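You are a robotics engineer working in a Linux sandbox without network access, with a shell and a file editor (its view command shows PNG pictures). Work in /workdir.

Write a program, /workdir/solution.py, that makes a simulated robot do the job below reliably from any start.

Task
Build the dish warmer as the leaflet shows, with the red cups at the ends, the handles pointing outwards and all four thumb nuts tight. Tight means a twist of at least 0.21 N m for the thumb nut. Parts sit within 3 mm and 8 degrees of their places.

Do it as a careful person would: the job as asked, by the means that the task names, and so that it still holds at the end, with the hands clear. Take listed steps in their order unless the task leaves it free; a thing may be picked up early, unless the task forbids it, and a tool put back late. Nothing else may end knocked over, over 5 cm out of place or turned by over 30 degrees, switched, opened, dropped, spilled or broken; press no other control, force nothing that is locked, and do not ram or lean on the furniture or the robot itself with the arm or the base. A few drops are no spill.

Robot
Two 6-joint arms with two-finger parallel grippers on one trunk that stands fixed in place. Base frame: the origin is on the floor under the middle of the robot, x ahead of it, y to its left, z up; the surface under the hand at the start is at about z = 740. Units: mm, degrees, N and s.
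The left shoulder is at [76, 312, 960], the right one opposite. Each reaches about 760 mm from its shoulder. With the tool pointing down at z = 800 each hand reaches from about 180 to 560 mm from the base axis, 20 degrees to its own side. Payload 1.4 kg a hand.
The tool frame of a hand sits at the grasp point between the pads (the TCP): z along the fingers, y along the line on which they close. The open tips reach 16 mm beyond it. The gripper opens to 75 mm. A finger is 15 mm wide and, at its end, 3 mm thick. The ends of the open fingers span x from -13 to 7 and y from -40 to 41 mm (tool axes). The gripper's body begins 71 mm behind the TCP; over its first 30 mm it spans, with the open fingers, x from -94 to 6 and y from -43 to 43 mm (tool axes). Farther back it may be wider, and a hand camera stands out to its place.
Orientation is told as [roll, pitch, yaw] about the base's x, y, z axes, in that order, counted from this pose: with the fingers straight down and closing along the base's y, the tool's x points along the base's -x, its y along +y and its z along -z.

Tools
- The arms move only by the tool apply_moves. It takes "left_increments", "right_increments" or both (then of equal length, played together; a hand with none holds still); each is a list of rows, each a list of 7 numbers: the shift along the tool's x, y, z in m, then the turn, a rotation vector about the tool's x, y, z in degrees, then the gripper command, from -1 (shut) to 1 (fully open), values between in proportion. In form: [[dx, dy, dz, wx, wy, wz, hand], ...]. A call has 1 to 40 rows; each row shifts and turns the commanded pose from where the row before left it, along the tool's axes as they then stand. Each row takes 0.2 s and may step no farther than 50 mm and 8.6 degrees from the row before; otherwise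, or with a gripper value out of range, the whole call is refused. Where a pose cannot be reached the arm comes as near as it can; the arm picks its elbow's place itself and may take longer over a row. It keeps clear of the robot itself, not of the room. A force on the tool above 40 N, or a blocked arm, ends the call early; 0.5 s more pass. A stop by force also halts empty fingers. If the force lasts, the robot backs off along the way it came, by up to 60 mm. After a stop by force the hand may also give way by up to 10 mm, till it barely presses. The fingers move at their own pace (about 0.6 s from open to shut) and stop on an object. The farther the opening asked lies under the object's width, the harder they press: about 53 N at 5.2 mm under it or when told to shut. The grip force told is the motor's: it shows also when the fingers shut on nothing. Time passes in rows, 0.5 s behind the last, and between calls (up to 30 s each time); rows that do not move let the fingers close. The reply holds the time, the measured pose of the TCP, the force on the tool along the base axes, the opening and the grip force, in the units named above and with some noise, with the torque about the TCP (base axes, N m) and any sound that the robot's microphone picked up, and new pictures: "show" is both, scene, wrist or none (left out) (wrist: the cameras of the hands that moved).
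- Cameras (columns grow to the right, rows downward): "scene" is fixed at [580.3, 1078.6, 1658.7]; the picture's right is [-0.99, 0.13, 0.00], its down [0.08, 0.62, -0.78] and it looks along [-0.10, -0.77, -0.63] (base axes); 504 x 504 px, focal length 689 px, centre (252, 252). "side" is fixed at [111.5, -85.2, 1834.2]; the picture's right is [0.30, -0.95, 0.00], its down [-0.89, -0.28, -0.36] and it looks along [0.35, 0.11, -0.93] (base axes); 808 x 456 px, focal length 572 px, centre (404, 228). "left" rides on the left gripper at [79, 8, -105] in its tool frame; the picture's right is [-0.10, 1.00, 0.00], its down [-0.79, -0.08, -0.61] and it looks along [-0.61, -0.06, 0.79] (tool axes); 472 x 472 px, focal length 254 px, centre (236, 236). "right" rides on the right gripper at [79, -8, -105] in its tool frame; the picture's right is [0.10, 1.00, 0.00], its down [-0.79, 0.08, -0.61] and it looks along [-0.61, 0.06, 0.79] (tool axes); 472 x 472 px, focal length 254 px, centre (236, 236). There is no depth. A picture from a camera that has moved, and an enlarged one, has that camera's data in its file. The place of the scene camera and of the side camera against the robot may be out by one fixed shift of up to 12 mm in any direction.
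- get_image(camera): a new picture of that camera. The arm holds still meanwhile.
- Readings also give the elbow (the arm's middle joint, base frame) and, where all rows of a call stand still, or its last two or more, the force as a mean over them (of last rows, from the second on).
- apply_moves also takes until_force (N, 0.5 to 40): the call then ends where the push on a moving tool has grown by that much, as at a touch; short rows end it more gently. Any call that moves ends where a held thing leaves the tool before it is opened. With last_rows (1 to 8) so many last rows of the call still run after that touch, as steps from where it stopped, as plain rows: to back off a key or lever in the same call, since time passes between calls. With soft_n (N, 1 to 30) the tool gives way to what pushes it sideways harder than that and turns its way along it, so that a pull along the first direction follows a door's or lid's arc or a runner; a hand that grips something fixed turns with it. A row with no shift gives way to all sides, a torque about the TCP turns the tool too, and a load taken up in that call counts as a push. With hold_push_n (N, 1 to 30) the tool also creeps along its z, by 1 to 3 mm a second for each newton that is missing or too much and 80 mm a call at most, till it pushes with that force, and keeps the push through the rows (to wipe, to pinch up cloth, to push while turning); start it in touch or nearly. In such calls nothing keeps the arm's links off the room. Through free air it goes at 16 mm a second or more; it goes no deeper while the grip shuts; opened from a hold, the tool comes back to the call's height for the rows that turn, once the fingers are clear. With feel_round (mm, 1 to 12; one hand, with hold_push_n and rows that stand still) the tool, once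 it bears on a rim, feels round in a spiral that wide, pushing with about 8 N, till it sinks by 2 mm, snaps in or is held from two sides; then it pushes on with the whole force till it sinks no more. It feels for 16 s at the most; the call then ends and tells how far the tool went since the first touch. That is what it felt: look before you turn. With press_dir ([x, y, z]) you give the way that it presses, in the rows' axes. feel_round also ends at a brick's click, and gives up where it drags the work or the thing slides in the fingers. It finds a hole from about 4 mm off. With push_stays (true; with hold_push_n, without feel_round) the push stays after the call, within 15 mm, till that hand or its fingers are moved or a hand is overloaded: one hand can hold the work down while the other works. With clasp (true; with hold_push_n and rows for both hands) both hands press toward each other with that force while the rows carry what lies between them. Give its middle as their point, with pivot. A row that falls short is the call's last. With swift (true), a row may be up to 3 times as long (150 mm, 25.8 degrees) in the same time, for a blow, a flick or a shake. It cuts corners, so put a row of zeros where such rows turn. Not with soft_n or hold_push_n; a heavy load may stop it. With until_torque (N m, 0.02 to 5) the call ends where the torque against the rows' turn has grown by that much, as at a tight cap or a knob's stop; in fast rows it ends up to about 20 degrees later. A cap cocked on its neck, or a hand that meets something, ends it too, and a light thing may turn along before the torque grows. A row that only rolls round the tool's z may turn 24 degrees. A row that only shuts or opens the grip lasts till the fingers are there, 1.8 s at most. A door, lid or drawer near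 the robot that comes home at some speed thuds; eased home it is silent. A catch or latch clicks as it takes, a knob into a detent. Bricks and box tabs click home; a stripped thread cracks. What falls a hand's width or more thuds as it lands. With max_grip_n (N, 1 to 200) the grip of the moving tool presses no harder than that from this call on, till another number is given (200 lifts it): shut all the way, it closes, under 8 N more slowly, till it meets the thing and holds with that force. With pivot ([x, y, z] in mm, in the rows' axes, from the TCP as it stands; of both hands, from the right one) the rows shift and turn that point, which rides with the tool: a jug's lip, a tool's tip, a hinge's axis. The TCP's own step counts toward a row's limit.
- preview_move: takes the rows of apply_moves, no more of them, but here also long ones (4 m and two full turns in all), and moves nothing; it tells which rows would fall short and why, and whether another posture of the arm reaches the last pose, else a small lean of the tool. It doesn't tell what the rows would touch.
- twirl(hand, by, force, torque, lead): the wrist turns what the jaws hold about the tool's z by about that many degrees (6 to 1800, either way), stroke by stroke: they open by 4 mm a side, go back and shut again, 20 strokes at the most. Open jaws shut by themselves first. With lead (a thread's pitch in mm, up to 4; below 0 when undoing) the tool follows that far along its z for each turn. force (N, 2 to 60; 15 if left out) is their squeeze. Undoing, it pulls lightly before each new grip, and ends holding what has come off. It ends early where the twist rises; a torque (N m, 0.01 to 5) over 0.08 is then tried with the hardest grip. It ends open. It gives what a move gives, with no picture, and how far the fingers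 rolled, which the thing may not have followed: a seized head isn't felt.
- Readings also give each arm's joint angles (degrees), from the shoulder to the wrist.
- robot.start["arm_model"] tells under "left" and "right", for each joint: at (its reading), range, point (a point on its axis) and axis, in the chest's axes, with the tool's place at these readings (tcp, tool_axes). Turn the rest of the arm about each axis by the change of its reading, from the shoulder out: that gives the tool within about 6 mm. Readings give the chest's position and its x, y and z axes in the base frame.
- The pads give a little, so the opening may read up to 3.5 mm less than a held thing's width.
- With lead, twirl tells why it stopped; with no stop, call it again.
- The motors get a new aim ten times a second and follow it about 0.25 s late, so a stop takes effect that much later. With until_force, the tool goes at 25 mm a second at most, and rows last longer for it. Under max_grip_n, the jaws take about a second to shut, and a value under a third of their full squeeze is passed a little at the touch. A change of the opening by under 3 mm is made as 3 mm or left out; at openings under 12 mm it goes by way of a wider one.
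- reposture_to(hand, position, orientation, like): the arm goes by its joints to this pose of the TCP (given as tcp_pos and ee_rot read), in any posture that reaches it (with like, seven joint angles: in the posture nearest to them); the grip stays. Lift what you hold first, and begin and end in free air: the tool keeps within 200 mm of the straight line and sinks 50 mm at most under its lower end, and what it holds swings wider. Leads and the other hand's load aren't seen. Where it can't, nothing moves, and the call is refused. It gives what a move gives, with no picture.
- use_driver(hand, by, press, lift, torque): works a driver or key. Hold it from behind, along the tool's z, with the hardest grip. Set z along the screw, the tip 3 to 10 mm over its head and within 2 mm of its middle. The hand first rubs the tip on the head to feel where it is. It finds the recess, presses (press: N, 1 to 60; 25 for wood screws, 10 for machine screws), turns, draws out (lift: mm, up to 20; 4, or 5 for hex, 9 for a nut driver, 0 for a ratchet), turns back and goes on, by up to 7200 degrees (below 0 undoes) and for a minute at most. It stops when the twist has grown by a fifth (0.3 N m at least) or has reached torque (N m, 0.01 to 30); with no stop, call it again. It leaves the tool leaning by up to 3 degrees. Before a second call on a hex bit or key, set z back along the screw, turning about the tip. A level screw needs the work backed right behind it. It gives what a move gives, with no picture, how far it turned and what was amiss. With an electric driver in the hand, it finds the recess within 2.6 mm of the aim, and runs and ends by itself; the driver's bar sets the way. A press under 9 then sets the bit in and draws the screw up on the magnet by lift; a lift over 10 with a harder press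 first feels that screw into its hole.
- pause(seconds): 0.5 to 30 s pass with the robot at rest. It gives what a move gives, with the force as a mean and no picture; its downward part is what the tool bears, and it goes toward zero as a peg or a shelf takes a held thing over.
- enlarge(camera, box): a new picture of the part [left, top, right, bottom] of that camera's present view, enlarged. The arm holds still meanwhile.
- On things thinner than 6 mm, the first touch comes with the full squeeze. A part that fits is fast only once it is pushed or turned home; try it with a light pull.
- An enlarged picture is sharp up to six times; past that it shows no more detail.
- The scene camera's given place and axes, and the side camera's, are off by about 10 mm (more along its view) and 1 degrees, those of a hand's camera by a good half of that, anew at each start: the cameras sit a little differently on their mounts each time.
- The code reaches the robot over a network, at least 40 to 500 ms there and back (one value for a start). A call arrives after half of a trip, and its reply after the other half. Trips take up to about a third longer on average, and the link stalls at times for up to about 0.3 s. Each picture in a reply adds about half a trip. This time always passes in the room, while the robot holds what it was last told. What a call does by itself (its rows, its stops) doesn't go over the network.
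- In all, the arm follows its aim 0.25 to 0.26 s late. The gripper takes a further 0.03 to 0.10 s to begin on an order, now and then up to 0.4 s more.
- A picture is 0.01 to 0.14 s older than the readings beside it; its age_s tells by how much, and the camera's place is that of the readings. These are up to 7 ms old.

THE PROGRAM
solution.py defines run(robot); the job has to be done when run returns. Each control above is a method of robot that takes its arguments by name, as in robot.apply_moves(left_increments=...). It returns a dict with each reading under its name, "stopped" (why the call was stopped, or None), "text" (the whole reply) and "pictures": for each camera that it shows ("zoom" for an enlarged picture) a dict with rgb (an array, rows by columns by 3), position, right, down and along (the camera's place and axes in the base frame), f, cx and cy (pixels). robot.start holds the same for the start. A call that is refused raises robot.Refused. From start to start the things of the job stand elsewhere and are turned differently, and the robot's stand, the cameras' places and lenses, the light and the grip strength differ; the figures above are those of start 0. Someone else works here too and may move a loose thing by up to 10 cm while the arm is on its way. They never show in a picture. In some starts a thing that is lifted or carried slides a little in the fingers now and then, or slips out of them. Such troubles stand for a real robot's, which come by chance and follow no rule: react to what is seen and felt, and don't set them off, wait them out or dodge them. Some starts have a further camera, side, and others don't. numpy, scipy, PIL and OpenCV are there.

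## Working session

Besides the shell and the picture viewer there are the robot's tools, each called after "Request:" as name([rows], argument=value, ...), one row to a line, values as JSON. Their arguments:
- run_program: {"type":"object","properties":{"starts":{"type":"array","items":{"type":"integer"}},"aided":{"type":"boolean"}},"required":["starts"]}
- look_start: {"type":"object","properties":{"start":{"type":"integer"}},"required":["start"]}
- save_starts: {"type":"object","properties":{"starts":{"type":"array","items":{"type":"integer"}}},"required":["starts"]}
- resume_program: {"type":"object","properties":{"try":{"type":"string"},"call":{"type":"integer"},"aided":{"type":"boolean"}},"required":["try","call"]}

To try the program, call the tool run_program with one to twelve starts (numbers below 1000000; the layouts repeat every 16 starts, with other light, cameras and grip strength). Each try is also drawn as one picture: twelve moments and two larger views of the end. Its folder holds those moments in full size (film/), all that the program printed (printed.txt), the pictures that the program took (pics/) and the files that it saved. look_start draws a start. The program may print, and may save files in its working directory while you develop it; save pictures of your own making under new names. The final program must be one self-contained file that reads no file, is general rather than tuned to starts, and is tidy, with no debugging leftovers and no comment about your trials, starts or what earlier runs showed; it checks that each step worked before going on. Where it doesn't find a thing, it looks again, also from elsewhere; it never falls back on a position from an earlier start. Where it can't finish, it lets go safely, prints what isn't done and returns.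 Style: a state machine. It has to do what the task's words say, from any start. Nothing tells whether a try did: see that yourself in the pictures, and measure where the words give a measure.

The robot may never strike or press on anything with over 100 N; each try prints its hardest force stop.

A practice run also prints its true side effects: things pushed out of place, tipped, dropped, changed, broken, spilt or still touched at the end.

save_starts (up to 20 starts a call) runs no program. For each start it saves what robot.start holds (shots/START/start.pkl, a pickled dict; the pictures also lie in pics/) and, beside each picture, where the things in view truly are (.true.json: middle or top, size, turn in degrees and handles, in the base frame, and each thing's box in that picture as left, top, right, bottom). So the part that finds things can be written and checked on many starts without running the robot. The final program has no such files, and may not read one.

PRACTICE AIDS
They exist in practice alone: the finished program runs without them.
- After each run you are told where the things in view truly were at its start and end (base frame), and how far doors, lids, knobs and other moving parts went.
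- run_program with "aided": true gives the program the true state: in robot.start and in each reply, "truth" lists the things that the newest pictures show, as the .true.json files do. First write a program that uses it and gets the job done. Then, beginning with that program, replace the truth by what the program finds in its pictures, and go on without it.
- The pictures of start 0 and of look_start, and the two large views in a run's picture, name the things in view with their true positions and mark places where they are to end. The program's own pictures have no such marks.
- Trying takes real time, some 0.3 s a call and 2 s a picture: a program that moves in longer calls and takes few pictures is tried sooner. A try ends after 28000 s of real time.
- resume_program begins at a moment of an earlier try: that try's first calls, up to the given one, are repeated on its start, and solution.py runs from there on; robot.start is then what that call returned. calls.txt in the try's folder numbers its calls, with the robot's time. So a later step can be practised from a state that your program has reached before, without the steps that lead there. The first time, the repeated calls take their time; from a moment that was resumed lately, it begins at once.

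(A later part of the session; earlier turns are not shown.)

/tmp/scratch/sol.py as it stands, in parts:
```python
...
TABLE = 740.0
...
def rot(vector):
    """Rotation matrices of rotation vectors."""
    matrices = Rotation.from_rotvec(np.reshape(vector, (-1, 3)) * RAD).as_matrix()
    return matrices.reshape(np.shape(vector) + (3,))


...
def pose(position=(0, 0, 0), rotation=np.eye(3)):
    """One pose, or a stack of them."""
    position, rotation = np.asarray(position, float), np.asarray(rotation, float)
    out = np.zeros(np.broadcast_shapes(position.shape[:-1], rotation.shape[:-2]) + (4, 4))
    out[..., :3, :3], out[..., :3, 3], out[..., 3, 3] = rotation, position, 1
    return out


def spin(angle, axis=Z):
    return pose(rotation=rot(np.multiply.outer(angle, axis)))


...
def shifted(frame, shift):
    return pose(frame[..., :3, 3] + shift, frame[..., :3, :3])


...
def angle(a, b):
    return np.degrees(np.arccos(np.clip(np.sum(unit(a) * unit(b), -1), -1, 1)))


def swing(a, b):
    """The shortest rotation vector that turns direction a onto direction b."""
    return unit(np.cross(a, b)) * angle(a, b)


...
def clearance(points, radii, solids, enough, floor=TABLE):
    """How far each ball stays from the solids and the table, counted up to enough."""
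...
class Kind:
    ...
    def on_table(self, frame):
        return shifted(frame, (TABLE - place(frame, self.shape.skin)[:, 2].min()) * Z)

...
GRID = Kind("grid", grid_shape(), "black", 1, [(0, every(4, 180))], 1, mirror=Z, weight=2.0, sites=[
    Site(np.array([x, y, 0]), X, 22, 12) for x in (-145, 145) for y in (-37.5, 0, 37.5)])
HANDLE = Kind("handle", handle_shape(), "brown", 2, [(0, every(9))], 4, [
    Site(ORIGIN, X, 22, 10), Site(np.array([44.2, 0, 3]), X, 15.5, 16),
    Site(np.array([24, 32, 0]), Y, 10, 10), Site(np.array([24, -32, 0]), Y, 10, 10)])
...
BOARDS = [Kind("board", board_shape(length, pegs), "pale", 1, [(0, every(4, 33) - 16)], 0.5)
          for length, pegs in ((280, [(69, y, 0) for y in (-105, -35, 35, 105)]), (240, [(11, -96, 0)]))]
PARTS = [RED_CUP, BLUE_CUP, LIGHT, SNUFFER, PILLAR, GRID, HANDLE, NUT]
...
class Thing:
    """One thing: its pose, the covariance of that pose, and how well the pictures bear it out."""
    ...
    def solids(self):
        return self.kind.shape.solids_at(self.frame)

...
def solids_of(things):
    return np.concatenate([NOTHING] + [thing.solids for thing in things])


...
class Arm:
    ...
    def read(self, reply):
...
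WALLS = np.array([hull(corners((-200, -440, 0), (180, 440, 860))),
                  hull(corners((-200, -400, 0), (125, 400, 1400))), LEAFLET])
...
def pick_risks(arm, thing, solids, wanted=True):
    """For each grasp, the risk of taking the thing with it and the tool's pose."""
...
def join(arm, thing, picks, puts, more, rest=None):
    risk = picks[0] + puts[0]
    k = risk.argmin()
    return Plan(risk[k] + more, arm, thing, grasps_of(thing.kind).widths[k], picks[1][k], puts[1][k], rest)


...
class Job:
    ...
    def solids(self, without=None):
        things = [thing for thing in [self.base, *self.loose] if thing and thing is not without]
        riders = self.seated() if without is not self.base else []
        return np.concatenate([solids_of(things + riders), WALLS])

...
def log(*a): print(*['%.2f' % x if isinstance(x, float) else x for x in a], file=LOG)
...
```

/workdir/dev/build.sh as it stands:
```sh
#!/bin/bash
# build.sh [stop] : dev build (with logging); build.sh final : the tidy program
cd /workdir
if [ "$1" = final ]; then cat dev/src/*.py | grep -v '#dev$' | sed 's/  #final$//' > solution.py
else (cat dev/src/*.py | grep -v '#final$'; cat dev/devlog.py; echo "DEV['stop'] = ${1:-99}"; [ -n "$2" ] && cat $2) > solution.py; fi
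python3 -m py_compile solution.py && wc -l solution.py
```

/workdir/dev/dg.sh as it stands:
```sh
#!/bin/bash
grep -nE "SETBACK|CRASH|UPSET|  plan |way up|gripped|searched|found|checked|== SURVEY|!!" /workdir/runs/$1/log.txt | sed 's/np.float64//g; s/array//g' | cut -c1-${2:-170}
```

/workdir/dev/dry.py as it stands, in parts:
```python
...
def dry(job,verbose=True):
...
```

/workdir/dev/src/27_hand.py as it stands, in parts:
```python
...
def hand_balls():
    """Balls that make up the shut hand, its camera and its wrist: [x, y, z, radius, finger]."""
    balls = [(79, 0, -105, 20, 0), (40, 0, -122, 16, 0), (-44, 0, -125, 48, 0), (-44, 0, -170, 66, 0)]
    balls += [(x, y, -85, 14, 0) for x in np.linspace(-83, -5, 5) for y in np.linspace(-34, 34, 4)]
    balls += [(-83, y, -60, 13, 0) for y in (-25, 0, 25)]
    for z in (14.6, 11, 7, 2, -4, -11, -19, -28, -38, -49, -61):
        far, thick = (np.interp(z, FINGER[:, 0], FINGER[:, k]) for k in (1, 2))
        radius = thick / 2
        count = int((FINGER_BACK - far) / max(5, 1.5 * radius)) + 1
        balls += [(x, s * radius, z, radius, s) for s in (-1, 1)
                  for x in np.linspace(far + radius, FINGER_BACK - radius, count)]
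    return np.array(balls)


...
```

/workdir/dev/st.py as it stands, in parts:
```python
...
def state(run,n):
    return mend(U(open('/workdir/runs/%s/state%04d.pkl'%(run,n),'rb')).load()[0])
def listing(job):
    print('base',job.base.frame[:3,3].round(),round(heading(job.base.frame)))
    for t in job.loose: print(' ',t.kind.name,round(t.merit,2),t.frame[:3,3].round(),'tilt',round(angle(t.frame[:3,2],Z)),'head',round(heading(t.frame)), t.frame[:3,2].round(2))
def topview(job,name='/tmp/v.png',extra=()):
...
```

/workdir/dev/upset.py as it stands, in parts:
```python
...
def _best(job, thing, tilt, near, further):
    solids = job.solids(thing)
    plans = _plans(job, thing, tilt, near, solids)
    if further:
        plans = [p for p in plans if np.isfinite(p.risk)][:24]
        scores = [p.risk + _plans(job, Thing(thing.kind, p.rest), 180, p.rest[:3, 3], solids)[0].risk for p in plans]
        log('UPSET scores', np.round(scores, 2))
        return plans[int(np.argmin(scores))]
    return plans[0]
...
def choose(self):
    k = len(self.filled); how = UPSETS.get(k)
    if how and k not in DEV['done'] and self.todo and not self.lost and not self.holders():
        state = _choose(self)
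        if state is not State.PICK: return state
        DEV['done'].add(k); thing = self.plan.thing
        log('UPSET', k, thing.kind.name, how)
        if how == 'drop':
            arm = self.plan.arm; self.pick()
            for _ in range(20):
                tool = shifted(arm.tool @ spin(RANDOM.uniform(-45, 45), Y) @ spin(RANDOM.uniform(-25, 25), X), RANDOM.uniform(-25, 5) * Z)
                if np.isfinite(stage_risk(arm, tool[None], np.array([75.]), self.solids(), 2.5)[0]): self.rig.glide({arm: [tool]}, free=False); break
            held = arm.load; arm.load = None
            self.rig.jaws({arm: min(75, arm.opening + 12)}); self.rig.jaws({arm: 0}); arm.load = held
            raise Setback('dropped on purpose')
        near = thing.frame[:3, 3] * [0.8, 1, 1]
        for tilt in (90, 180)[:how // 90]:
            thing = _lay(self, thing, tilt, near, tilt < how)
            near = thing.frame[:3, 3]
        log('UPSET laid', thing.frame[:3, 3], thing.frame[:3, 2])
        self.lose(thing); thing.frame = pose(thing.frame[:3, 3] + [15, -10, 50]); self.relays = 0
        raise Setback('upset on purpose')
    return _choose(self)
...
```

```bash
cd /workdir; A="043_start145 043_start146 043_start147 043_start149 043_start150 043_start151 043_start153 043_start154"; B="043_start155 043_start157 043_start158 043_start159 041_start132 041_start136 041_start140 041_start144"
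(python3 dev/dry.py $A > /tmp/d1.txt 2>&1 & sleep 3; python3 dev/dry.py $B > /tmp/d2.txt 2>&1; wait)
sed -i 's/balls = \[(79, 0, -105, 20, 0), (40, 0, -122, 16, 0)/balls = [(88, 0, -116, 27, 0), (40, 0, -122, 16, 0)/' dev/src/27_hand.py; grep -n "balls = " dev/src/27_hand.py
(python3 dev/dry.py $A > /tmp/e1.txt 2>&1 & sleep 3; python3 dev/dry.py $B > /tmp/e2.txt 2>&1; wait)
cat /tmp/d1.txt /tmp/d2.txt > /tmp/d.txt; cat /tmp/e1.txt /tmp/e2.txt > /tmp/e.txt; cut -c1-330 /tmp/d.txt; echo; diff <(sed 's/ [0-9]*s / /' /tmp/d.txt) <(sed 's/ [0-9]*s / /' /tmp/e.txt) | grep '^>' | cut -c1-330
```

```text
21:    balls = [(88, 0, -116, 27, 0), (40, 0, -122, 16, 0), (-44, 0, -125, 48, 0), (-44, 0, -170, 66, 0)]
35:    balls = hand_balls()
043_start145 L1 OK 15s blue cup l 0.01 0/0 relay; HAUL base x2 0.22 (340,0,-90) h40; pillar l 0.34 45/45 relay; grid inf; HAUL grid x2 0.58 (520,-40,90) h8; grid 0.28; handle r 0.45 34/38
043_start146 L2 OK 14s HAUL base x2 0.13 (350,-40,-90) h8; tea light l 0.26 23/22; grid inf; HAUL grid x2 0.55 (574,-18,91) h8; grid 0.33; handle r 0.43 38/38 relay
043_start147 L3 OK 15s HAUL base x2 0.18 (340,0,-90) h40; tea light l 0.46 30/30; grid inf; HAUL grid x1 0.22 (520,40,90) h3; grid 0.29; handle r 0.42 15/15 relay; handle r 0.29 30/30
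043_start149 L5 OK 22s HAUL base x2 0.29 (350,0,90) h40; tea light l 0.27 30/30; tea light l 0.27 30/30; tea light l 0.27 30/30; tea light l 0.27 30/30; pillar l 0.55 45/0 relay; grid inf; HAUL grid x1 0.46 (597,-4,90) h3; grid 0.41; handle r 0.47 23/22 relay; handle r 0.31 30/30; handle r 0.88 39/45 relay; handle r 0.34 8/8
043_start150 L6 OK 15s HAUL base x2 0.11 (330,0,-90) h8; pillar l 0.26 38/53; pillar l 0.40 37/52 relay; grid inf; HAUL grid x2 0.89 (520,-20,90) h8; grid 0.28; handle r 0.40 30/30
043_start151 L7 OK 13s blue cup l 0.02 7/8 relay; HAUL base x2 0.24 (340,0,-90) h40; tea light l 0.26 8/8; grid inf; HAUL grid x2 0.66 (572,-145,90) h8; grid 0.48; handle r 0.87 37/45
043_start153 L9 OK 25s HAUL base x2 0.22 (340,0,-90) h40; tea light l 0.28 30/30; tea light l 0.39 26/45; snuffer r 0.64 15/0 relay; snuffer r 0.41 37/52; grid inf; HAUL grid x2 0.69 (520,-30,90) h8; grid 0.28; handle r 0.27 30/30
043_start154 L10 OK 14s HAUL base x2 0.13 (350,0,-90) h8; pillar l 0.31 45/45 relay; grid inf; HAUL grid x2 0.53 (571,-7,88) h8; grid 0.32; handle r 0.28 30/30
043_start155 L11 OK 34s HAUL base x2 0.14 (350,-30,-90) h8; tea light l 0.26 22/22; tea light l 0.34 37/38; snuffer r 0.56 15/0 relay; snuffer r 0.41 37/52; pillar l 0.33 45/45 relay; pillar l 0.63 15/15 relay; grid inf; HAUL grid x2 0.58 (575,-60,89) h8; grid 0.34
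043_start157 L13 OK 15s HAUL base x2 0.11 (350,0,-90) h8; pillar l 0.37 45/45 relay; grid inf; HAUL grid x2 0.54 (573,-4,89) h8; grid 0.32; handle r 0.41 15/15 relay; handle r 0.27 30/30
043_start158 L14 OK 13s HAUL base x2 0.18 (340,-20,-90) h40; tea light l 0.26 15/30; grid 1.21; HAUL grid x2 0.93 (520,-40,90) h8; grid 0.29; handle r 0.39 30/30
043_start159 L15 OK 16s blue cup l 0.01 0/0 relay; HAUL base x2 0.21 (350,0,-90) h40; tea light l 0.25 15/15; tea light l 0.26 21/30; pillar l 0.32 45/45 relay; grid inf; HAUL grid x2 0.70 (520,-50,90) h8; grid 0.28; handle r 0.45 7/8; handle r 0.28 30/30
041_start132 L4 OK 14s HAUL base x2 0.19 (330,0,-90) h40; tea light l 0.28 30/30; grid inf; HAUL grid x2 0.65 (569,-142,90) h8; grid 0.47; handle r 0.51 38/38 relay; handle r 0.26 30/30
041_start136 L8 OK 16s red cup l 0.01 0/0 relay; HAUL base x2 0.21 (350,-10,-90) h40; tea light l 0.27 30/30; pillar l 0.43 45/45 relay; grid inf; HAUL grid x1 0.19 (520,-170,90) h3; grid 0.34; handle r 0.42 30/30
041_start140 L12 OK 15s HAUL base x2 0.15 (330,0,90) h8; tea light l 0.33 26/38; tea light l 0.46 45/45; grid inf; HAUL grid x2 0.59 (520,50,90) h8; grid 0.29; handle r 0.41 30/30; thumb nut r 0.29 11/38
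041_start144 L0 OK 25s HAUL base x2 0.15 (350,0,90) h8; snuffer r 0.42 23/23 relay; snuffer l 0.32 45/45; grid inf; HAUL grid x2 0.54 (573,4,90) h8; grid 0.32; handle r 0.27 45/45

> 043_start145 L1 OK blue cup l 0.01 0/0 relay; HAUL base x2 0.22 (340,0,-90) h40; pillar l 0.34 45/45 relay; grid inf; HAUL grid x2 0.58 (520,-40,90) h8; grid 0.28; handle r 0.83 34/38 relay; handle r 0.43 30/30
> 043_start146 L2 OK HAUL base x2 0.13 (350,-40,-90) h8; tea light l 0.26 23/22; grid inf; HAUL grid x2 0.81 (574,-18,91) h8; grid 0.33; handle r 0.43 38/38 relay
> 043_start149 L5 OK HAUL base x2 0.29 (350,0,90) h40; tea light l 0.27 30/30; tea light l 0.27 30/30; tea light l 0.27 30/30; tea light l 0.27 30/30; pillar l 0.55 45/0 relay; grid inf; HAUL grid x2 0.88 (645,-6,90) h8; grid 0.70; handle r 0.47 23/22 relay; handle r 0.31 30/30; handle r 0.83 39/45 relay; handle r 0.40 0/0 relay
> 043_start150 L6 OK HAUL base x2 0.11 (330,0,-90) h8; pillar l 0.26 38/53; pillar l 0.40 37/52 relay; grid inf; HAUL grid x2 0.52 (569,-29,89) h8; grid 0.34; handle r 0.40 30/30
> 043_start151 L7 OK blue cup l 0.02 7/8 relay; HAUL base x2 0.24 (340,0,-90) h40; tea light l 0.26 8/8; grid inf; HAUL grid x1 0.20 (520,-140,90) h3; grid 0.33; handle r 0.87 37/45
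> 043_start153 L9 OK HAUL base x2 0.22 (340,0,-90) h40; tea light l 0.28 30/30; tea light l 0.39 26/45; snuffer r 0.61 15/15 relay; snuffer r 0.44 45/25 relay; grid inf; HAUL grid x2 0.64 (579,-32,91) h8; grid 0.34; handle r 0.27 30/30
> 043_start154 L10 OK HAUL base x2 0.13 (350,0,-90) h8; pillar l 0.31 45/45 relay; grid inf; HAUL grid x1 0.32 (571,-7,88) h3; grid 0.32; handle r 0.28 30/30
> 043_start155 L11 OK HAUL base x2 0.14 (350,-30,-90) h8; tea light l 0.26 22/22; tea light l 0.34 37/38; snuffer r 0.54 15/15 relay; snuffer r 0.44 45/25 relay; pillar l 0.33 45/45 relay; pillar l 0.63 15/15 relay; grid inf; HAUL grid x1 0.26 (575,-60,89) h3; grid 0.38
> 043_start157 L13 OK HAUL base x2 0.11 (350,0,-90) h8; pillar l 0.37 45/45 relay; grid inf; HAUL grid x2 0.93 (573,-4,89) h8; grid 0.32; handle r 0.41 15/15 relay; handle r 0.27 30/30
> 043_start158 L14 OK HAUL base x2 0.18 (340,-20,-90) h40; tea light l 0.26 15/30; grid 1.21; HAUL grid x2 0.52 (568,-49,92) h8; grid 0.33; handle r 0.39 30/30
> 043_start159 L15 OK blue cup l 0.01 0/0 relay; HAUL base x2 0.21 (350,0,-90) h40; tea light l 0.25 15/15; tea light l 0.26 21/30; pillar l 0.32 45/45 relay; grid inf; HAUL grid x2 0.72 (520,-50,90) h8; grid 0.28; handle r 0.45 7/8; handle r 0.28 30/30
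> 041_start132 L4 OK HAUL base x2 0.19 (330,0,-90) h40; tea light l 0.28 30/30; grid inf; HAUL grid x1 0.19 (520,-130,90) h3; grid 0.32; handle r 0.58 38/38 relay; handle r 0.26 30/30
> 041_start140 L12 FAIL HAUL base x2 0.16 (330,0,90) h8; tea light l 0.33 26/38; SETBACK the tea light cannot be reached (array([717., 394., 748.]), array([ 0., -0.,  1.]))
> 041_start144 L0 OK HAUL base x2 0.15 (350,0,90) h8; snuffer r 0.42 23/23 relay; snuffer l 0.32 45/45; grid inf; HAUL grid x2 0.92 (573,4,90) h8; grid 0.32; handle r 0.27 30/30
```

```bash
cd /workdir; A="043_start145 043_start146 043_start147 043_start149 043_start150 043_start151 043_start153 043_start154"; B="043_start155 043_start157 043_start158 043_start159 041_start132 041_start136 041_start140 041_start144"
sed -i 's/balls = \[(88, 0, -116, 27, 0)/balls = [(85, 0, -113, 20, 0)/' dev/src/27_hand.py; grep -n "balls = " dev/src/27_hand.py
(python3 dev/dry.py $A > /tmp/e1.txt 2>&1 & sleep 3; python3 dev/dry.py $B > /tmp/e2.txt 2>&1; wait)
cat /tmp/e1.txt /tmp/e2.txt > /tmp/e.txt; diff <(sed 's/ [0-9]*s / /' /tmp/d.txt) <(sed 's/ [0-9]*s / /' /tmp/e.txt) | grep '^[<>]' | cut -c1-330 | sort -k2,2 -s
```

```text
21:    balls = [(85, 0, -113, 20, 0), (40, 0, -122, 16, 0), (-44, 0, -125, 48, 0), (-44, 0, -170, 66, 0)]
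35:    balls = hand_balls()
< 041_start132 L4 OK HAUL base x2 0.19 (330,0,-90) h40; tea light l 0.28 30/30; grid inf; HAUL grid x2 0.65 (569,-142,90) h8; grid 0.47; handle r 0.51 38/38 relay; handle r 0.26 30/30
> 041_start132 L4 OK HAUL base x2 0.19 (330,0,-90) h40; tea light l 0.28 30/30; grid inf; HAUL grid x2 0.64 (569,-142,90) h8; grid 0.47; handle r 0.51 38/38 relay; handle r 0.26 30/30
< 041_start140 L12 OK HAUL base x2 0.15 (330,0,90) h8; tea light l 0.33 26/38; tea light l 0.46 45/45; grid inf; HAUL grid x2 0.59 (520,50,90) h8; grid 0.29; handle r 0.41 30/30; thumb nut r 0.29 11/38
> 041_start140 L12 OK HAUL base x2 0.15 (330,0,90) h8; tea light l 0.33 26/38; tea light l 0.44 45/45; grid inf; HAUL grid x2 0.59 (520,50,90) h8; grid 0.29; handle r 0.41 30/30; thumb nut r 0.30 11/38
< 041_start144 L0 OK HAUL base x2 0.15 (350,0,90) h8; snuffer r 0.42 23/23 relay; snuffer l 0.32 45/45; grid inf; HAUL grid x2 0.54 (573,4,90) h8; grid 0.32; handle r 0.27 45/45
> 041_start144 L0 OK HAUL base x2 0.15 (350,0,90) h8; snuffer r 0.42 23/23 relay; snuffer l 0.32 45/45; grid inf; HAUL grid x2 0.56 (573,4,90) h8; grid 0.32; handle r 0.27 30/30
< 043_start145 L1 OK blue cup l 0.01 0/0 relay; HAUL base x2 0.22 (340,0,-90) h40; pillar l 0.34 45/45 relay; grid inf; HAUL grid x2 0.58 (520,-40,90) h8; grid 0.28; handle r 0.45 34/38
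> 043_start145 L1 OK blue cup l 0.01 0/0 relay; HAUL base x2 0.22 (340,0,-90) h40; pillar l 0.34 45/45 relay; grid inf; HAUL grid x2 0.58 (520,-40,90) h8; grid 0.28; handle r 0.59 34/38
< 043_start149 L5 OK HAUL base x2 0.29 (350,0,90) h40; tea light l 0.27 30/30; tea light l 0.27 30/30; tea light l 0.27 30/30; tea light l 0.27 30/30; pillar l 0.55 45/0 relay; grid inf; HAUL grid x1 0.46 (597,-4,90) h3; grid 0.41; handle r 0.47 23/22 relay; handle r 0.31 30/30; handle r 0.88 39/45 relay; handle r 0.34 8/8
> 043_start149 L5 OK HAUL base x2 0.29 (350,0,90) h40; tea light l 0.27 30/30; tea light l 0.27 30/30; tea light l 0.27 30/30; tea light l 0.27 30/30; pillar l 0.55 45/0 relay; grid inf; HAUL grid x1 0.53 (597,-4,90) h3; grid 0.41; handle r 0.47 23/22 relay; handle r 0.31 30/30; handle r 0.88 39/45 relay; handle r 0.34 8/8
< 043_start151 L7 OK blue cup l 0.02 7/8 relay; HAUL base x2 0.24 (340,0,-90) h40; tea light l 0.26 8/8; grid inf; HAUL grid x2 0.66 (572,-145,90) h8; grid 0.48; handle r 0.87 37/45
> 043_start151 L7 OK blue cup l 0.02 7/8 relay; HAUL base x2 0.24 (340,0,-90) h40; tea light l 0.26 8/8; grid inf; HAUL grid x2 0.67 (572,-145,90) h8; grid 0.48; handle r 0.87 37/45
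< 043_start153 L9 OK HAUL base x2 0.22 (340,0,-90) h40; tea light l 0.28 30/30; tea light l 0.39 26/45; snuffer r 0.64 15/0 relay; snuffer r 0.41 37/52; grid inf; HAUL grid x2 0.69 (520,-30,90) h8; grid 0.28; handle r 0.27 30/30
> 043_start153 L9 OK HAUL base x2 0.22 (340,0,-90) h40; tea light l 0.28 30/30; tea light l 0.39 26/45; snuffer r 0.63 15/0 relay; snuffer r 0.40 37/52; grid inf; HAUL grid x2 0.69 (520,-30,90) h8; grid 0.28; handle r 0.27 30/30
< 043_start154 L10 OK HAUL base x2 0.13 (350,0,-90) h8; pillar l 0.31 45/45 relay; grid inf; HAUL grid x2 0.53 (571,-7,88) h8; grid 0.32; handle r 0.28 30/30
> 043_start154 L10 OK HAUL base x2 0.13 (350,0,-90) h8; pillar l 0.31 45/45 relay; grid inf; HAUL grid x2 0.55 (571,-7,88) h8; grid 0.32; handle r 0.28 30/30
< 043_start155 L11 OK HAUL base x2 0.14 (350,-30,-90) h8; tea light l 0.26 22/22; tea light l 0.34 37/38; snuffer r 0.56 15/0 relay; snuffer r 0.41 37/52; pillar l 0.33 45/45 relay; pillar l 0.63 15/15 relay; grid inf; HAUL grid x2 0.58 (575,-60,89) h8; grid 0.34
> 043_start155 L11 OK HAUL base x2 0.14 (350,-30,-90) h8; tea light l 0.26 22/22; tea light l 0.34 37/38; snuffer r 0.55 15/0 relay; snuffer r 0.40 37/52; pillar l 0.33 45/45 relay; pillar l 0.63 15/15 relay; grid inf; HAUL grid x2 0.58 (575,-60,89) h8; grid 0.34
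< 043_start157 L13 OK HAUL base x2 0.11 (350,0,-90) h8; pillar l 0.37 45/45 relay; grid inf; HAUL grid x2 0.54 (573,-4,89) h8; grid 0.32; handle r 0.41 15/15 relay; handle r 0.27 30/30
> 043_start157 L13 OK HAUL base x2 0.11 (350,0,-90) h8; pillar l 0.37 45/45 relay; grid inf; HAUL grid x2 0.57 (573,-4,89) h8; grid 0.32; handle r 0.41 15/15 relay; handle r 0.27 30/30
< 043_start158 L14 OK HAUL base x2 0.18 (340,-20,-90) h40; tea light l 0.26 15/30; grid 1.21; HAUL grid x2 0.93 (520,-40,90) h8; grid 0.29; handle r 0.39 30/30
> 043_start158 L14 OK HAUL base x2 0.18 (340,-20,-90) h40; tea light l 0.26 15/30; grid 1.21; HAUL grid x2 0.74 (520,-40,90) h8; grid 0.34; handle r 0.39 30/30
```

```bash
cd /workdir; for d in runs/*; do n=${d##*start}; if [ $((n%16)) = 12 ] && [ -f $d/log.txt ]; then echo $d $(grep -c . $d/log.txt); fi; done; cat > /tmp/t.py <<'EOF'
exec(open('/workdir/dev/dry.py').read().split("if __name__")[0])
run='041_start140'
L=open('/workdir/runs/%s/log.txt'%run).read(); n=L.split('== CHOOSE call ')[1].split()[0]
job=state(run,int(n)); listing(job); topview(job)
EOF
python3 /tmp/t.py
```

```text
runs/010_start28 78
runs/037_start76 86
runs/038_start92 1946
runs/040_start124 1407
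runs/041_start140 1431
base [395.  46. 740.] -15
  thumb nut 0.82 [ 442. -215.  755.] tilt 0 head 0 [0. 0. 1.]
  snuffer 0.81 [ 581. -361.  760.] tilt 0 head 0 [-0.  0.  1.]
  tea light 0.79 [554. 545. 755.] tilt 25 head 147 [-0.    0.42  0.91]
  thumb nut 0.79 [ 422. -157.  751.] tilt 44 head -90 [-0.69  0.02  0.72]
  handle 0.79 [ 560. -248.  753.] tilt 0 head -88 [-0.  0.  1.]
  thumb nut 0.77 [ 494. -373.  755.] tilt 0 head 0 [0. 0. 1.]
  thumb nut 0.76 [ 427. -279.  752.] tilt 52 head -90 [-0.79 -0.01  0.62]
  tea light 0.75 [520. 434. 756.] tilt 0 head 0 [-0. -0.  1.]
  tea light 0.74 [524. 331. 756.] tilt 0 head 0 [0. 0. 1.]
  red cup 0.73 [448. 362. 758.] tilt 0 head 0 [-0. -0.  1.]
  tea light 0.73 [717. 394. 748.] tilt 0 head 0 [ 0. -0.  1.]
  blue cup 0.72 [376. 333. 750.] tilt 0 head 0 [-0. -0.  1.]
  handle 0.72 [ 557. -152.  753.] tilt 0 head -88 [-0. -0.  1.]
  grid 0.72 [647.  65. 746.] tilt 0 head 92 [0. 0. 1.]
  pillar 0.71 [563. 493. 776.] tilt 0 head 0 [ 0. -0.  1.]
  pillar 0.7 [624. 285. 768.] tilt 0 head 0 [-0. -0.  1.]
  pillar 0.69 [540. 246. 768.] tilt 0 head 0 [0. 0. 1.]
  pillar 0.69 [575. 435. 776.] tilt 0 head 0 [-0. -0.  1.]
  board 0.66 [511. 398. 748.] tilt 0 head 1 [-0. -0.  1.]
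  blue cup 0.65 [448. 548. 756.] tilt 15 head 145 [0.   0.25 0.97]
  board 0.8 [ 527. -256.  748.] tilt 0 head 1 [ 0. -0.  1.]
  red cup 0.53 [351. 441. 754.] tilt 9 head 0 [ 0.   -0.15  0.99]
```

View /tmp/v.png

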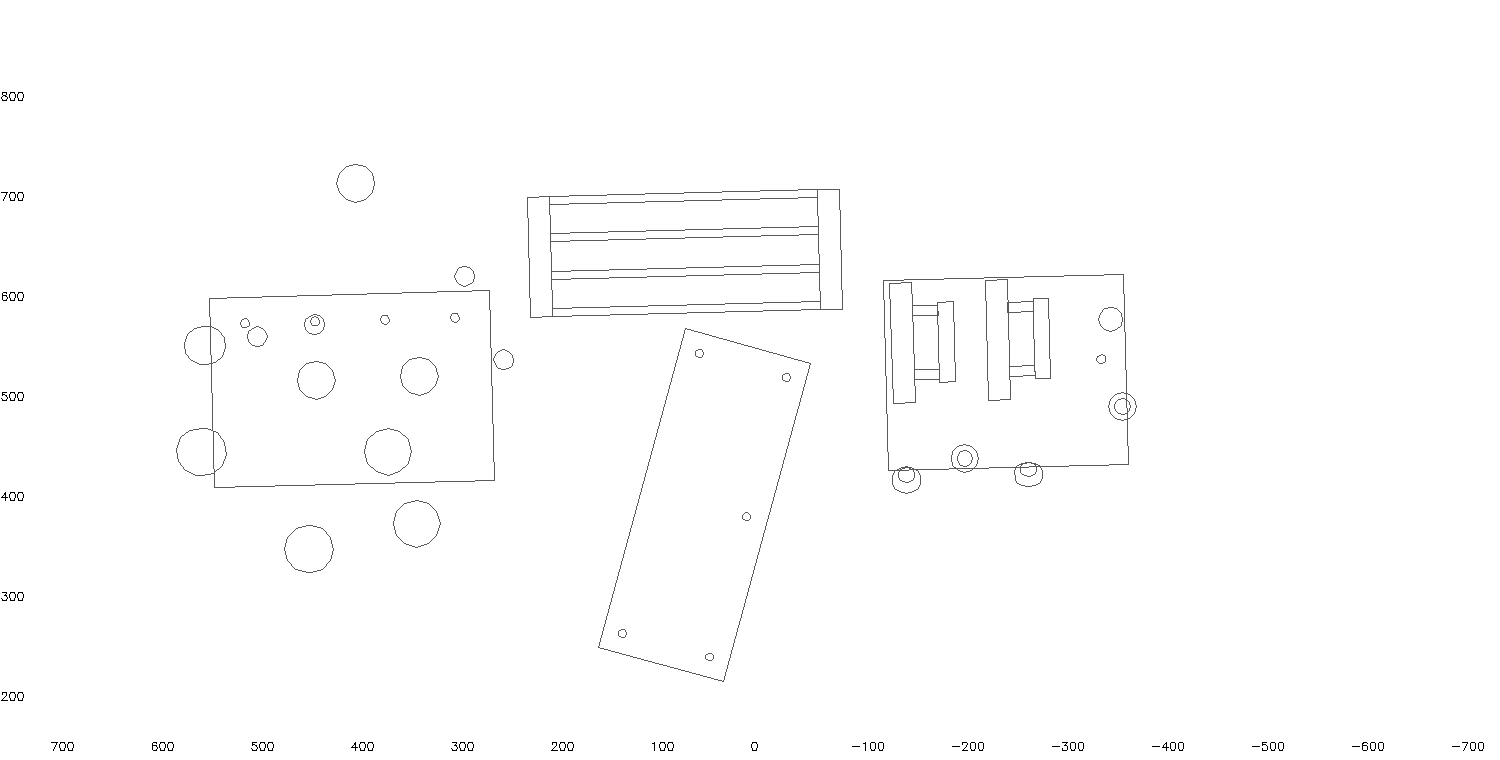

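```bash
cd /workdir; cat > dev/t_mc.py <<'EOF'
"""dry runs on shuffled layouts: t_mc.py FIRST LAST"""
exec(open('/workdir/dev/dry.py').read().split("if __name__")[0])
import copy
RUNS="043_start145 043_start146 043_start147 043_start149 043_start150 043_start151 043_start153 043_start154 043_start155 043_start157 043_start158 043_start159 041_start132 041_start136 041_start140 041_start144".split()
def first(run):
    L=open('/workdir/runs/%s/log.txt'%run).read(); return state(run,int(L.split('== CHOOSE call ')[1].split()[0]))
def shuffled(seed):
    R=np.random.default_rng(seed); job=first(RUNS[R.integers(16)])
    parts=[t for t in job.loose if t.kind in PARTS and t.kind is not GRID]
    for t in parts:
        far=R.random()<0.15
        for _ in range(40):
            a=R.uniform(0,2*np.pi); r=R.uniform(0,100 if far else 35)
            f=t.frame.copy(); f[:3,:3]=spin(R.uniform(-180,180) if t.kind is not HANDLE else R.uniform(-25,25))[:3,:3]@f[:3,:3]; f[:2,3]+=r*np.array([np.cos(a),np.sin(a)])
            if not(250<f[0,3]<715 and abs(f[1,3])<560 and np.hypot(f[0,3]-76,abs(f[1,3])-312)<648): continue
            n=Thing(t.kind,t.kind.on_table(f) if not t.toppled else t.kind.on_table(f)); 
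            if angle(f[:3,2],Z)<55: n.frame=t.kind.on_table(pose(f[:3,3],rot(swing(f[:3,2],Z))@f[:3,:3]))
            boards=solids_of(b for b in job.loose if b.kind in BOARDS)
            if clearance(np.r_[f[:2,3],TABLE+4][None],0,boards,1,-np.inf)[0]<0: n.frame=shifted(n.frame,8*Z)
            others=solids_of([job.base]+[o for o in job.loose if o is not t and o.kind not in BOARDS])
            if clearance(n.skin,0,others,20,-np.inf).min()>8 and clearance(n.skin+.5*Z,0,boards,5,-np.inf).min()>0 and clearance(n.skin,0,WALLS,30,-np.inf).min()>15:
                t.frame=n.frame; break
    return job
if __name__=='__main__':
    for seed in (map(int,sys.argv[2:]) if sys.argv[1]=='l' else range(int(sys.argv[1]),int(sys.argv[2]))):
        t0=time.time(); ok,out=dry(shuffled(seed))
        print(seed,'OK' if ok else 'FAIL','%.0fs'%(time.time()-t0),'; '.join(out),flush=True)
EOF
(cat dev/upset.py; echo "UPSETS = {16: 180, 17: 180}") > /tmp/extra.py; dev/build.sh 99 /tmp/extra.py
nohup nice python3 dev/t_mc.py 0 80 > /tmp/mc0.txt 2>&1 &
sleep 45; cut -c1-250 /tmp/mc0.txt
```

```text
2589 solution.py
Traceback (most recent call last):
  File "/workdir/dev/t_mc.py", line 26, in <module>
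    t0=time.time(); ok,out=dry(shuffled(seed))
                           ~~~^^^^^^^^^^^^^^^^
  File "<string>", line 12, in dry
  File "/tmp/scratch/sol.py", line 2003, in choose
    base, detour = replace(self.base, kind=self.dressed()), 0.15 * (1 + self.relays)
                                           ~~~~~~~~~~~~^^
  File "/tmp/scratch/sol.py", line 1792, in dressed
    return replace(BASE, shape=BASE.shape.carrying(riders))
                               ~~~~~~~~~~~~~~~~~~~^^^^^^^^
  File "/tmp/scratch/sol.py", line 225, in carrying
    shape = copy(self)
TypeError: 'module' object is not callable. Did you mean: 'copy.copy(...)'?
```

```bash
cd /workdir; sed -i '/^import copy$/d' dev/t_mc.py; nohup nice python3 dev/t_mc.py 0 80 > /tmp/mc0.txt 2>&1 &
sleep 40; cut -c1-250 /tmp/mc0.txt
```

```text
0 OK 16s red cup l 0.01 0/0 relay; HAUL base x2 0.22 (340,0,-90) h40; tea light l 0.27 30/30; pillar l 0.39 45/45 relay; grid inf; HAUL grid x1 0.19 (520,-170,90) h3; grid 0.37; handle r 0.43 30/30
1 OK 18s HAUL base x2 0.13 (350,0,-90) h8; pillar l 0.33 38/53; pillar l 0.37 45/30 relay; grid inf; HAUL grid x2 0.55 (571,-7,88) h8; grid 0.32; handle r 0.28 30/30
```

Request:
resume_program(try="043_start154", call=483)

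```text
start 154: the program ran to its end; ended at 1993 s after 491 calls; force stops 0; side effects: none; picture: runs/048_start154/film.png
truly, at the start (base frame, mm): warmer base middle [497.0, 0.0, 792.0], turned -91.0 degrees; top grid middle [651.0, -14.0, 746.0], turned -94.0 degrees; candle cup middle [348.0, 285.0, 750.0], turned 8.0 degrees; tea light middle [536.0, 440.0, 756.0], turned -90.0 degrees; candle cup middle [458.0, 408.0, 758.0], turned 91.0 degrees; tea light middle [563.0, 373.0, 756.0], turned -84.0 degrees; candle cup middle [420.0, 212.0, 755.0], turned 172.0 degrees; tea light middle [536.0, 300.0, 756.0], turned -90.0 degrees; candle cup middle [464.0, 300.0, 758.0], turned -90.0 degrees; tea light middle [536.0, 230.0, 756.0], turned -90.0 degrees; china pillar middle [611.0, 416.0, 775.0], turned 119.0 degrees; china pillar middle [661.0, 365.0, 749.0], turned 88.0 degrees; china pillar middle [614.0, 301.0, 775.0], turned 84.0 degrees; china pillar middle [669.0, 227.0, 749.0], turned -84.0 degrees; wooden handle middle [542.0, -234.0, 756.0], turned 87.0 degrees; wooden handle middle [558.0, -328.0, 756.0], turned -90.0 degrees
truly, at the end (base frame, mm): warmer base middle [356.0, 0.0, 792.0], turned -91.0 degrees; top grid middle [356.0, 0.0, 815.0], turned -90.0 degrees; candle cup middle [367.0, -90.0, 764.0], turned 67.0 degrees; tea light middle [369.0, -30.0, 774.0], turned -4.0 degrees; candle cup middle [369.0, 30.0, 764.0], turned 42.0 degrees; tea light middle [367.0, -90.0, 774.0], turned -161.0 degrees; candle cup middle [369.0, -30.0, 764.0], turned 17.0 degrees; tea light middle [369.0, 91.0, 774.0], turned -109.0 degrees; candle cup middle [369.0, 91.0, 764.0], turned 56.0 degrees; tea light middle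 [370.0, 30.0, 774.0], turned -127.0 degrees; china pillar middle [312.0, 145.0, 781.0], turned -5.0 degrees; china pillar middle [311.0, -144.0, 781.0], turned 105.0 degrees; china pillar middle [403.0, 144.0, 781.0], turned 136.0 degrees; china pillar middle [399.0, -145.0, 781.0], turned -52.0 degrees; wooden handle middle [358.0, 165.0, 829.0], turned 89.0 degrees; wooden handle middle [356.0, -165.0, 829.0], turned -91.0 degrees
The dish warmer is built, and its four nuts are tight.
```

```bash
cd /workdir; dev/dg.sh 048_start154 200 | head -90; grep -c . /tmp/mc0.txt; grep FAIL /tmp/mc0.txt | cut -c1-400
```

```text
2:  plan thumb nut right 0.12 direct [ 448. -290.  755.] lean 30/30 put [393. 138. 860.]
3:UPSET 16 thumb nut 180
4:UPSET scores [inf inf]
5:  plan thumb nut right 0.19 relay [ 448. -290.  755.] lean 52/37 put [ 345. -296.  763.]
8:    way up thumb nut own 0.91 114 other 0.57 65
11:    gripped [26.2] 27.60
19:  plan thumb nut left inf relay [ 346. -285.  754.] lean 90/180 put [ 345. -285.  729.]
20:SETBACK the thumb nut cannot be reached
27:  searched thumb nut [((0.57), ([ 349., -284.,  755.]), 91)]
30:  searched thumb nut [((0.65), ([ 349., -285.,  753.]), 90)]
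33:  searched thumb nut [((0.69), ([ 348., -286.,  753.]), 90)]
36:  searched thumb nut [((0.71), ([ 349., -285.,  753.]), 90)]
38:  plan thumb nut right 0.12 direct [ 470. -408.  755.] lean 30/30 put [393. 138. 860.]
42:    way up thumb nut own 0.83 102 other 0.56 65
45:    gripped [26.2] 27.60
80:  checked thumb nut True [-0.62 -1.39  8.23  0.23  0.31 -0.  ]
137:    !! apply_moves stopped in row 13 (left hand): the held thing left the tool; the commanded pose is now the measured one | left joints allow a turn about the tool's z of: [110.0, -130.0] stopped
146:  plan thumb nut right 0.17 direct [ 415. -409.  748.] lean 2/7 put [307. 145. 861.]
147:UPSET 17 thumb nut 180
148:UPSET scores [1.14  inf 1.1   inf  inf  inf  inf  inf  inf]
149:  plan thumb nut right 0.38 relay [ 415. -409.  748.] lean 53/37 put [ 255. -405.  763.]
153:    way up thumb nut own 0.83 104 other 0.49 56
157:    gripped [25.8] 27.60
165:  plan thumb nut right 0.72 relay [ 256. -391.  754.] lean 54/37 put [ 257. -397.  759.]
168:    way up thumb nut own 0.56 61 other 0.57 60
169:SETBACK the thumb nut is not where it was
176:  searched thumb nut [((0.63), ([ 256., -392.,  753.]), 89)]
179:  searched thumb nut []
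182:  searched thumb nut []
185:  searched thumb nut [((0.56), ([ 256., -391.,  754.]), 90)]
186:== SURVEY call 642 t 1302.50 cpu 16.20
195:  found board 0.71 [ 522. -320.  748.] tilt 0 head -0
196:  found board 0.70 [523. 333. 748.] tilt 0 head -0
197:  found thumb nut 0.78 [ 417. -214.  750.] tilt 38 head -93
198:  found thumb nut 0.71 [ 349. -285.  754.] tilt 90 head -179
199:  found thumb nut 0.63 [ 256. -391.  754.] tilt 90 head -0
201:  plan thumb nut right 0.19 direct [ 417. -214.  750.] lean 9/38 put [313. 139. 860.]
206:    way up thumb nut own 0.79 73 other 0.53 38
209:    gripped [26.2] 27.60
239:  checked thumb nut True [ 0.47  0.17  9.5  -0.04  0.05 -0.  ]
298:    !! apply_moves stopped in row 6 (left hand): the torque grew by the amount asked; the commanded pose is now the measured one | left joints allow a turn about the tool's z of: [210.0, -30.0] st
309:  plan thumb nut right 0.23 direct [ 349. -285.  754.] lean 37/53 put [ 387. -142.  857.]
314:    way up thumb nut own 0.81 84 other 0.64 42
317:    gripped [26.2] 27.60
352:  checked thumb nut True [-0.98  1.36  8.12 -0.7  -0.2  -0.  ]
430:  plan thumb nut right 0.32 direct [ 256. -391.  754.] lean 37/53 put [ 307. -159.  857.]
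434:    way up thumb nut own 0.79 62 other 0.62 39
437:    gripped [25.8] 27.60
472:  checked thumb nut True [-0.29 -1.69  8.38 -0.1   0.21  0.  ]
516:    !! apply_moves stopped in row 24 (right hand): the torque grew by the amount asked; the commanded pose is now the measured one | right joints allow a turn about the tool's z of: [0.0, -240.0] 
80
16 FAIL 37s HAUL base x2 0.14 (350,-40,-90) h8; tea light l 0.32 30/30; snuffer r 0.34 37/33 relay; pillar l 0.44 38/38 relay; SETBACK the pillar cannot be reached (array([609., 113., 750.]), array([-0.9,  0.4,  0. ]))
25 FAIL 44s HAUL base x2 0.22 (350,-10,-90) h40; tea light l 0.27 30/30; tea light l 0.35 37/38; snuffer r 0.50 15/0 relay; snuffer r 0.41 37/52; pillar l 0.28 38/53; SETBACK the pillar cannot be reached (array([600., 113., 750.]), array([-0.9,  0.3,  0. ]))
38 FAIL 29s HAUL base x2 0.29 (350,0,90) h40; tea light l 0.27 30/30; tea light l 0.27 30/30; tea light l 0.27 30/30; tea light l 0.27 30/30; pillar l 0.29 45/45; SETBACK the pillar cannot be reached (array([683., 533., 750.]), array([ 0.9, -0.3,  0. ]))
40 FAIL 39s HAUL base x2 0.22 (350,-20,-90) h40; tea light l 0.26 22/22; tea light l 0.42 38/38; snuffer r 0.35 37/33 relay; pillar l 0.42 45/30 relay; SETBACK the pillar cannot be reached (array([599., 118., 750.]), array([ 1. , -0.1,  0. ]))
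47 FAIL 36s HAUL base x2 0.13 (350,-30,-90) h8; SETBACK the snuffer cannot be reached (array([ 571., -435.,  760.]), array([ 0., -0.,  1.]))
58 FAIL 40s HAUL base x2 0.14 (350,-40,-90) h8; tea light l 0.27 30/30; tea light l 0.31 30/30; snuffer r 0.36 45/26 relay; pillar l 0.43 38/38 relay; SETBACK the pillar cannot be reached (array([592., 113., 750.]), array([ 0.9, -0.4,  0. ]))
```

```bash
cd /workdir; python3 - <<'EOF'
s=open('dev/upset.py').read()
s=s.replace("for tilt in (90, 180)[:how // 90]:","for tilt in (90, 150)[:how // 90]:").replace("tilt, near, tilt < how)","tilt, near, tilt == 90 and how == 180)").replace("Thing(thing.kind, p.rest), 180,","Thing(thing.kind, p.rest), 150,").replace("[:24]","[:6]")
open('dev/upset.py','w').write(s)
EOF
(cat dev/upset.py; echo "UPSETS = {16: 180, 17: 180}") > /tmp/extra.py; dev/build.sh 18 /tmp/extra.py
cat > /tmp/t.py <<'EOF'
import sys
exec(open('/workdir/dev/t_mc.py').read().split("if __name__=='__main__':\n    for seed")[0])
ims=[]
for seed in (16,38,47,58):
    job=shuffled(seed); ok,out=dry(job); t=job.lost
    print(seed,out[-1])
    for arm in job.arms:
        print('  ',arm.hand,'all',pick_risks(arm,t,job.solids())[0].min(),'bare',pick_risks(arm,t,WALLS)[0].min())
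        for o in job.loose:
            r=pick_risks(arm,t,job.solids(o))[0].min()
            if np.isfinite(r): print('      without',o.kind.name,o.frame[:2,3].round(),r)
    topview(job,'/tmp/v%d.png'%seed,[t]); ims.append(cv2.resize(cv2.imread('/tmp/v%d.png'%seed),(750,380),interpolation=cv2.INTER_AREA))
cv2.imwrite('/tmp/v.png',np.vstack([np.hstack(ims[:2]),np.hstack(ims[2:])]))
EOF
nohup python3 /tmp/t.py > /tmp/t.txt 2>&1 &
```

```text
2589 solution.py
```

Request:
resume_program(try="043_start154", call=483)

```text
start 154: the program ran to its end; ended at 1546 s after 273 calls; force stops 0; side effects: none; picture: runs/049_start154/film.png
truly, at the start (base frame, mm): warmer base middle [497.0, 0.0, 792.0], turned -91.0 degrees; top grid middle [651.0, -14.0, 746.0], turned -94.0 degrees; candle cup middle [348.0, 285.0, 750.0], turned 8.0 degrees; tea light middle [536.0, 440.0, 756.0], turned -90.0 degrees; candle cup middle [458.0, 408.0, 758.0], turned 91.0 degrees; tea light middle [563.0, 373.0, 756.0], turned -84.0 degrees; candle cup middle [420.0, 212.0, 755.0], turned 172.0 degrees; tea light middle [536.0, 300.0, 756.0], turned -90.0 degrees; candle cup middle [464.0, 300.0, 758.0], turned -90.0 degrees; tea light middle [536.0, 230.0, 756.0], turned -90.0 degrees; china pillar middle [611.0, 416.0, 775.0], turned 119.0 degrees; china pillar middle [661.0, 365.0, 749.0], turned 88.0 degrees; china pillar middle [614.0, 301.0, 775.0], turned 84.0 degrees; china pillar middle [669.0, 227.0, 749.0], turned -84.0 degrees; wooden handle middle [542.0, -234.0, 756.0], turned 87.0 degrees; wooden handle middle [558.0, -328.0, 756.0], turned -90.0 degrees
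truly, at the end (base frame, mm): warmer base middle [356.0, 0.0, 792.0], turned -90.0 degrees; top grid middle [356.0, 0.0, 815.0], turned -90.0 degrees; candle cup middle [367.0, -90.0, 764.0], turned 67.0 degrees; tea light middle [369.0, -30.0, 774.0], turned -4.0 degrees; candle cup middle [369.0, 30.0, 764.0], turned 42.0 degrees; tea light middle [367.0, -90.0, 774.0], turned -161.0 degrees; candle cup middle [368.0, -30.0, 764.0], turned 17.0 degrees; tea light middle [368.0, 91.0, 774.0], turned -109.0 degrees; candle cup middle [369.0, 91.0, 764.0], turned 56.0 degrees; tea light middle [370.0, 30.0, 774.0], turned -127.0 degrees; china pillar middle [312.0, 145.0, 781.0], turned -5.0 degrees; china pillar middle [311.0, -144.0, 781.0], turned 105.0 degrees; china pillar middle [403.0, 144.0, 781.0], turned 136.0 degrees; china pillar middle [399.0, -145.0, 781.0], turned -52.0 degrees; wooden handle middle [358.0, 165.0, 829.0], turned 89.0 degrees; wooden handle middle [355.0, -166.0, 827.0], turned -91.0 degrees
Not done: thumb nut, thumb nut
```

```bash
cd /workdir; dev/dg.sh 049_start154 200 | head -90; cat /tmp/t.txt
```

```text
2:  plan thumb nut right 0.12 direct [ 448. -290.  755.] lean 30/30 put [393. 138. 860.]
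3:UPSET 16 thumb nut 180
4:UPSET scores [ inf 0.38]
5:  plan thumb nut right 0.20 relay [ 448. -290.  755.] lean 52/37 put [ 330. -371.  763.]
8:    way up thumb nut own 0.91 114 other 0.57 65
11:    gripped [26.2] 27.60
19:  plan thumb nut right 0.18 relay [ 332. -361.  754.] lean 22/38 put [ 275. -395.  761.]
22:    way up thumb nut own 0.73 85 other 0.48 60
25:    gripped [26.6] 27.60
33:UPSET laid [ 271.53 -391.06  752.86] [ 0.35 -0.35 -0.87]
34:SETBACK upset on purpose
41:  searched thumb nut [((0.6), ([ 274., -395.,  749.]), 179)]
44:  searched thumb nut [((0.65), ([ 274., -395.,  748.]), 179)]
47:  searched thumb nut [((0.68), ([ 274., -394.,  749.]), 179)]
50:  searched thumb nut [((0.68), ([ 275., -394.,  748.]), 179)]
52:  plan thumb nut right 0.12 direct [ 470. -408.  755.] lean 30/30 put [393. 138. 860.]
56:    way up thumb nut own 0.81 98 other 0.55 64
59:    gripped [26.2] 27.60
89:  checked thumb nut True [-0.65 -1.28  8.11  0.68  0.53  0.  ]
149:    !! apply_moves stopped in row 6 (left hand): the torque grew by the amount asked; the commanded pose is now the measured one | left joints allow a turn about the tool's z of: [220.0, -20.0] st
164:  plan thumb nut right 0.17 direct [ 415. -409.  748.] lean 2/8 put [306. 145. 861.]
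165:UPSET 17 thumb nut 180
166:UPSET scores [0.49  inf  inf 0.74 0.61 0.66]
167:  plan thumb nut right 0.39 relay [ 415. -409.  748.] lean 53/37 put [ 360. -405.  763.]
171:    way up thumb nut own 0.83 104 other 0.48 55
176:    gripped [26.2] 27.60
184:  plan thumb nut right 0.11 relay [ 361. -392.  754.] lean 30/30 put [ 276. -285.  762.]
187:    way up thumb nut own 0.57 66 other 0.54 66
188:SETBACK the thumb nut is not where it was
195:  searched thumb nut [((0.64), ([ 365., -394.,  753.]), 89)]
198:  searched thumb nut [((0.71), ([ 364., -395.,  754.]), 90)]
201:  searched thumb nut [((0.73), ([ 363., -394.,  754.]), 90)]
204:  searched thumb nut [((0.73), ([ 363., -394.,  755.]), 90)]
206:  plan thumb nut right 0.18 direct [ 417. -214.  750.] lean 12/45 put [312. 139. 859.]
210:    way up thumb nut own 0.77 79 other 0.48 43
213:    gripped [26.2] 27.60
240:  checked thumb nut True [-1.04  0.43  9.41 -0.85 -0.51 -0.  ]
295:    !! apply_moves stopped in row 5 (left hand): the torque grew by the amount asked; the commanded pose is now the measured one | left joints allow a turn about the tool's z of: [220.0, -20.0] st
16 SETBACK the pillar cannot be reached (array([609., 113., 750.]), array([-0.9,  0.4,  0. ]))
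   left all inf bare 0.06361864906750916
      without board [537. 276.] 0.06381145515670535
   right all inf bare inf
38 SETBACK the pillar cannot be reached (array([683., 533., 750.]), array([ 0.9, -0.3,  0. ]))
   left all inf bare inf
   right all inf bare inf
47 SETBACK the snuffer cannot be reached (array([ 571., -435.,  760.]), array([ 0., -0.,  1.]))
   left all inf bare inf
   right all inf bare 0.03301876639709604
      without handle [ 626. -408.] 0.1118897934230304
58 SETBACK the pillar cannot be reached (array([592., 113., 750.]), array([ 0.9, -0.4,  0. ]))
   left all inf bare 0.05509112386398529
      without board [537. 276.] 0.05509112386398529
   right all inf bare inf
```

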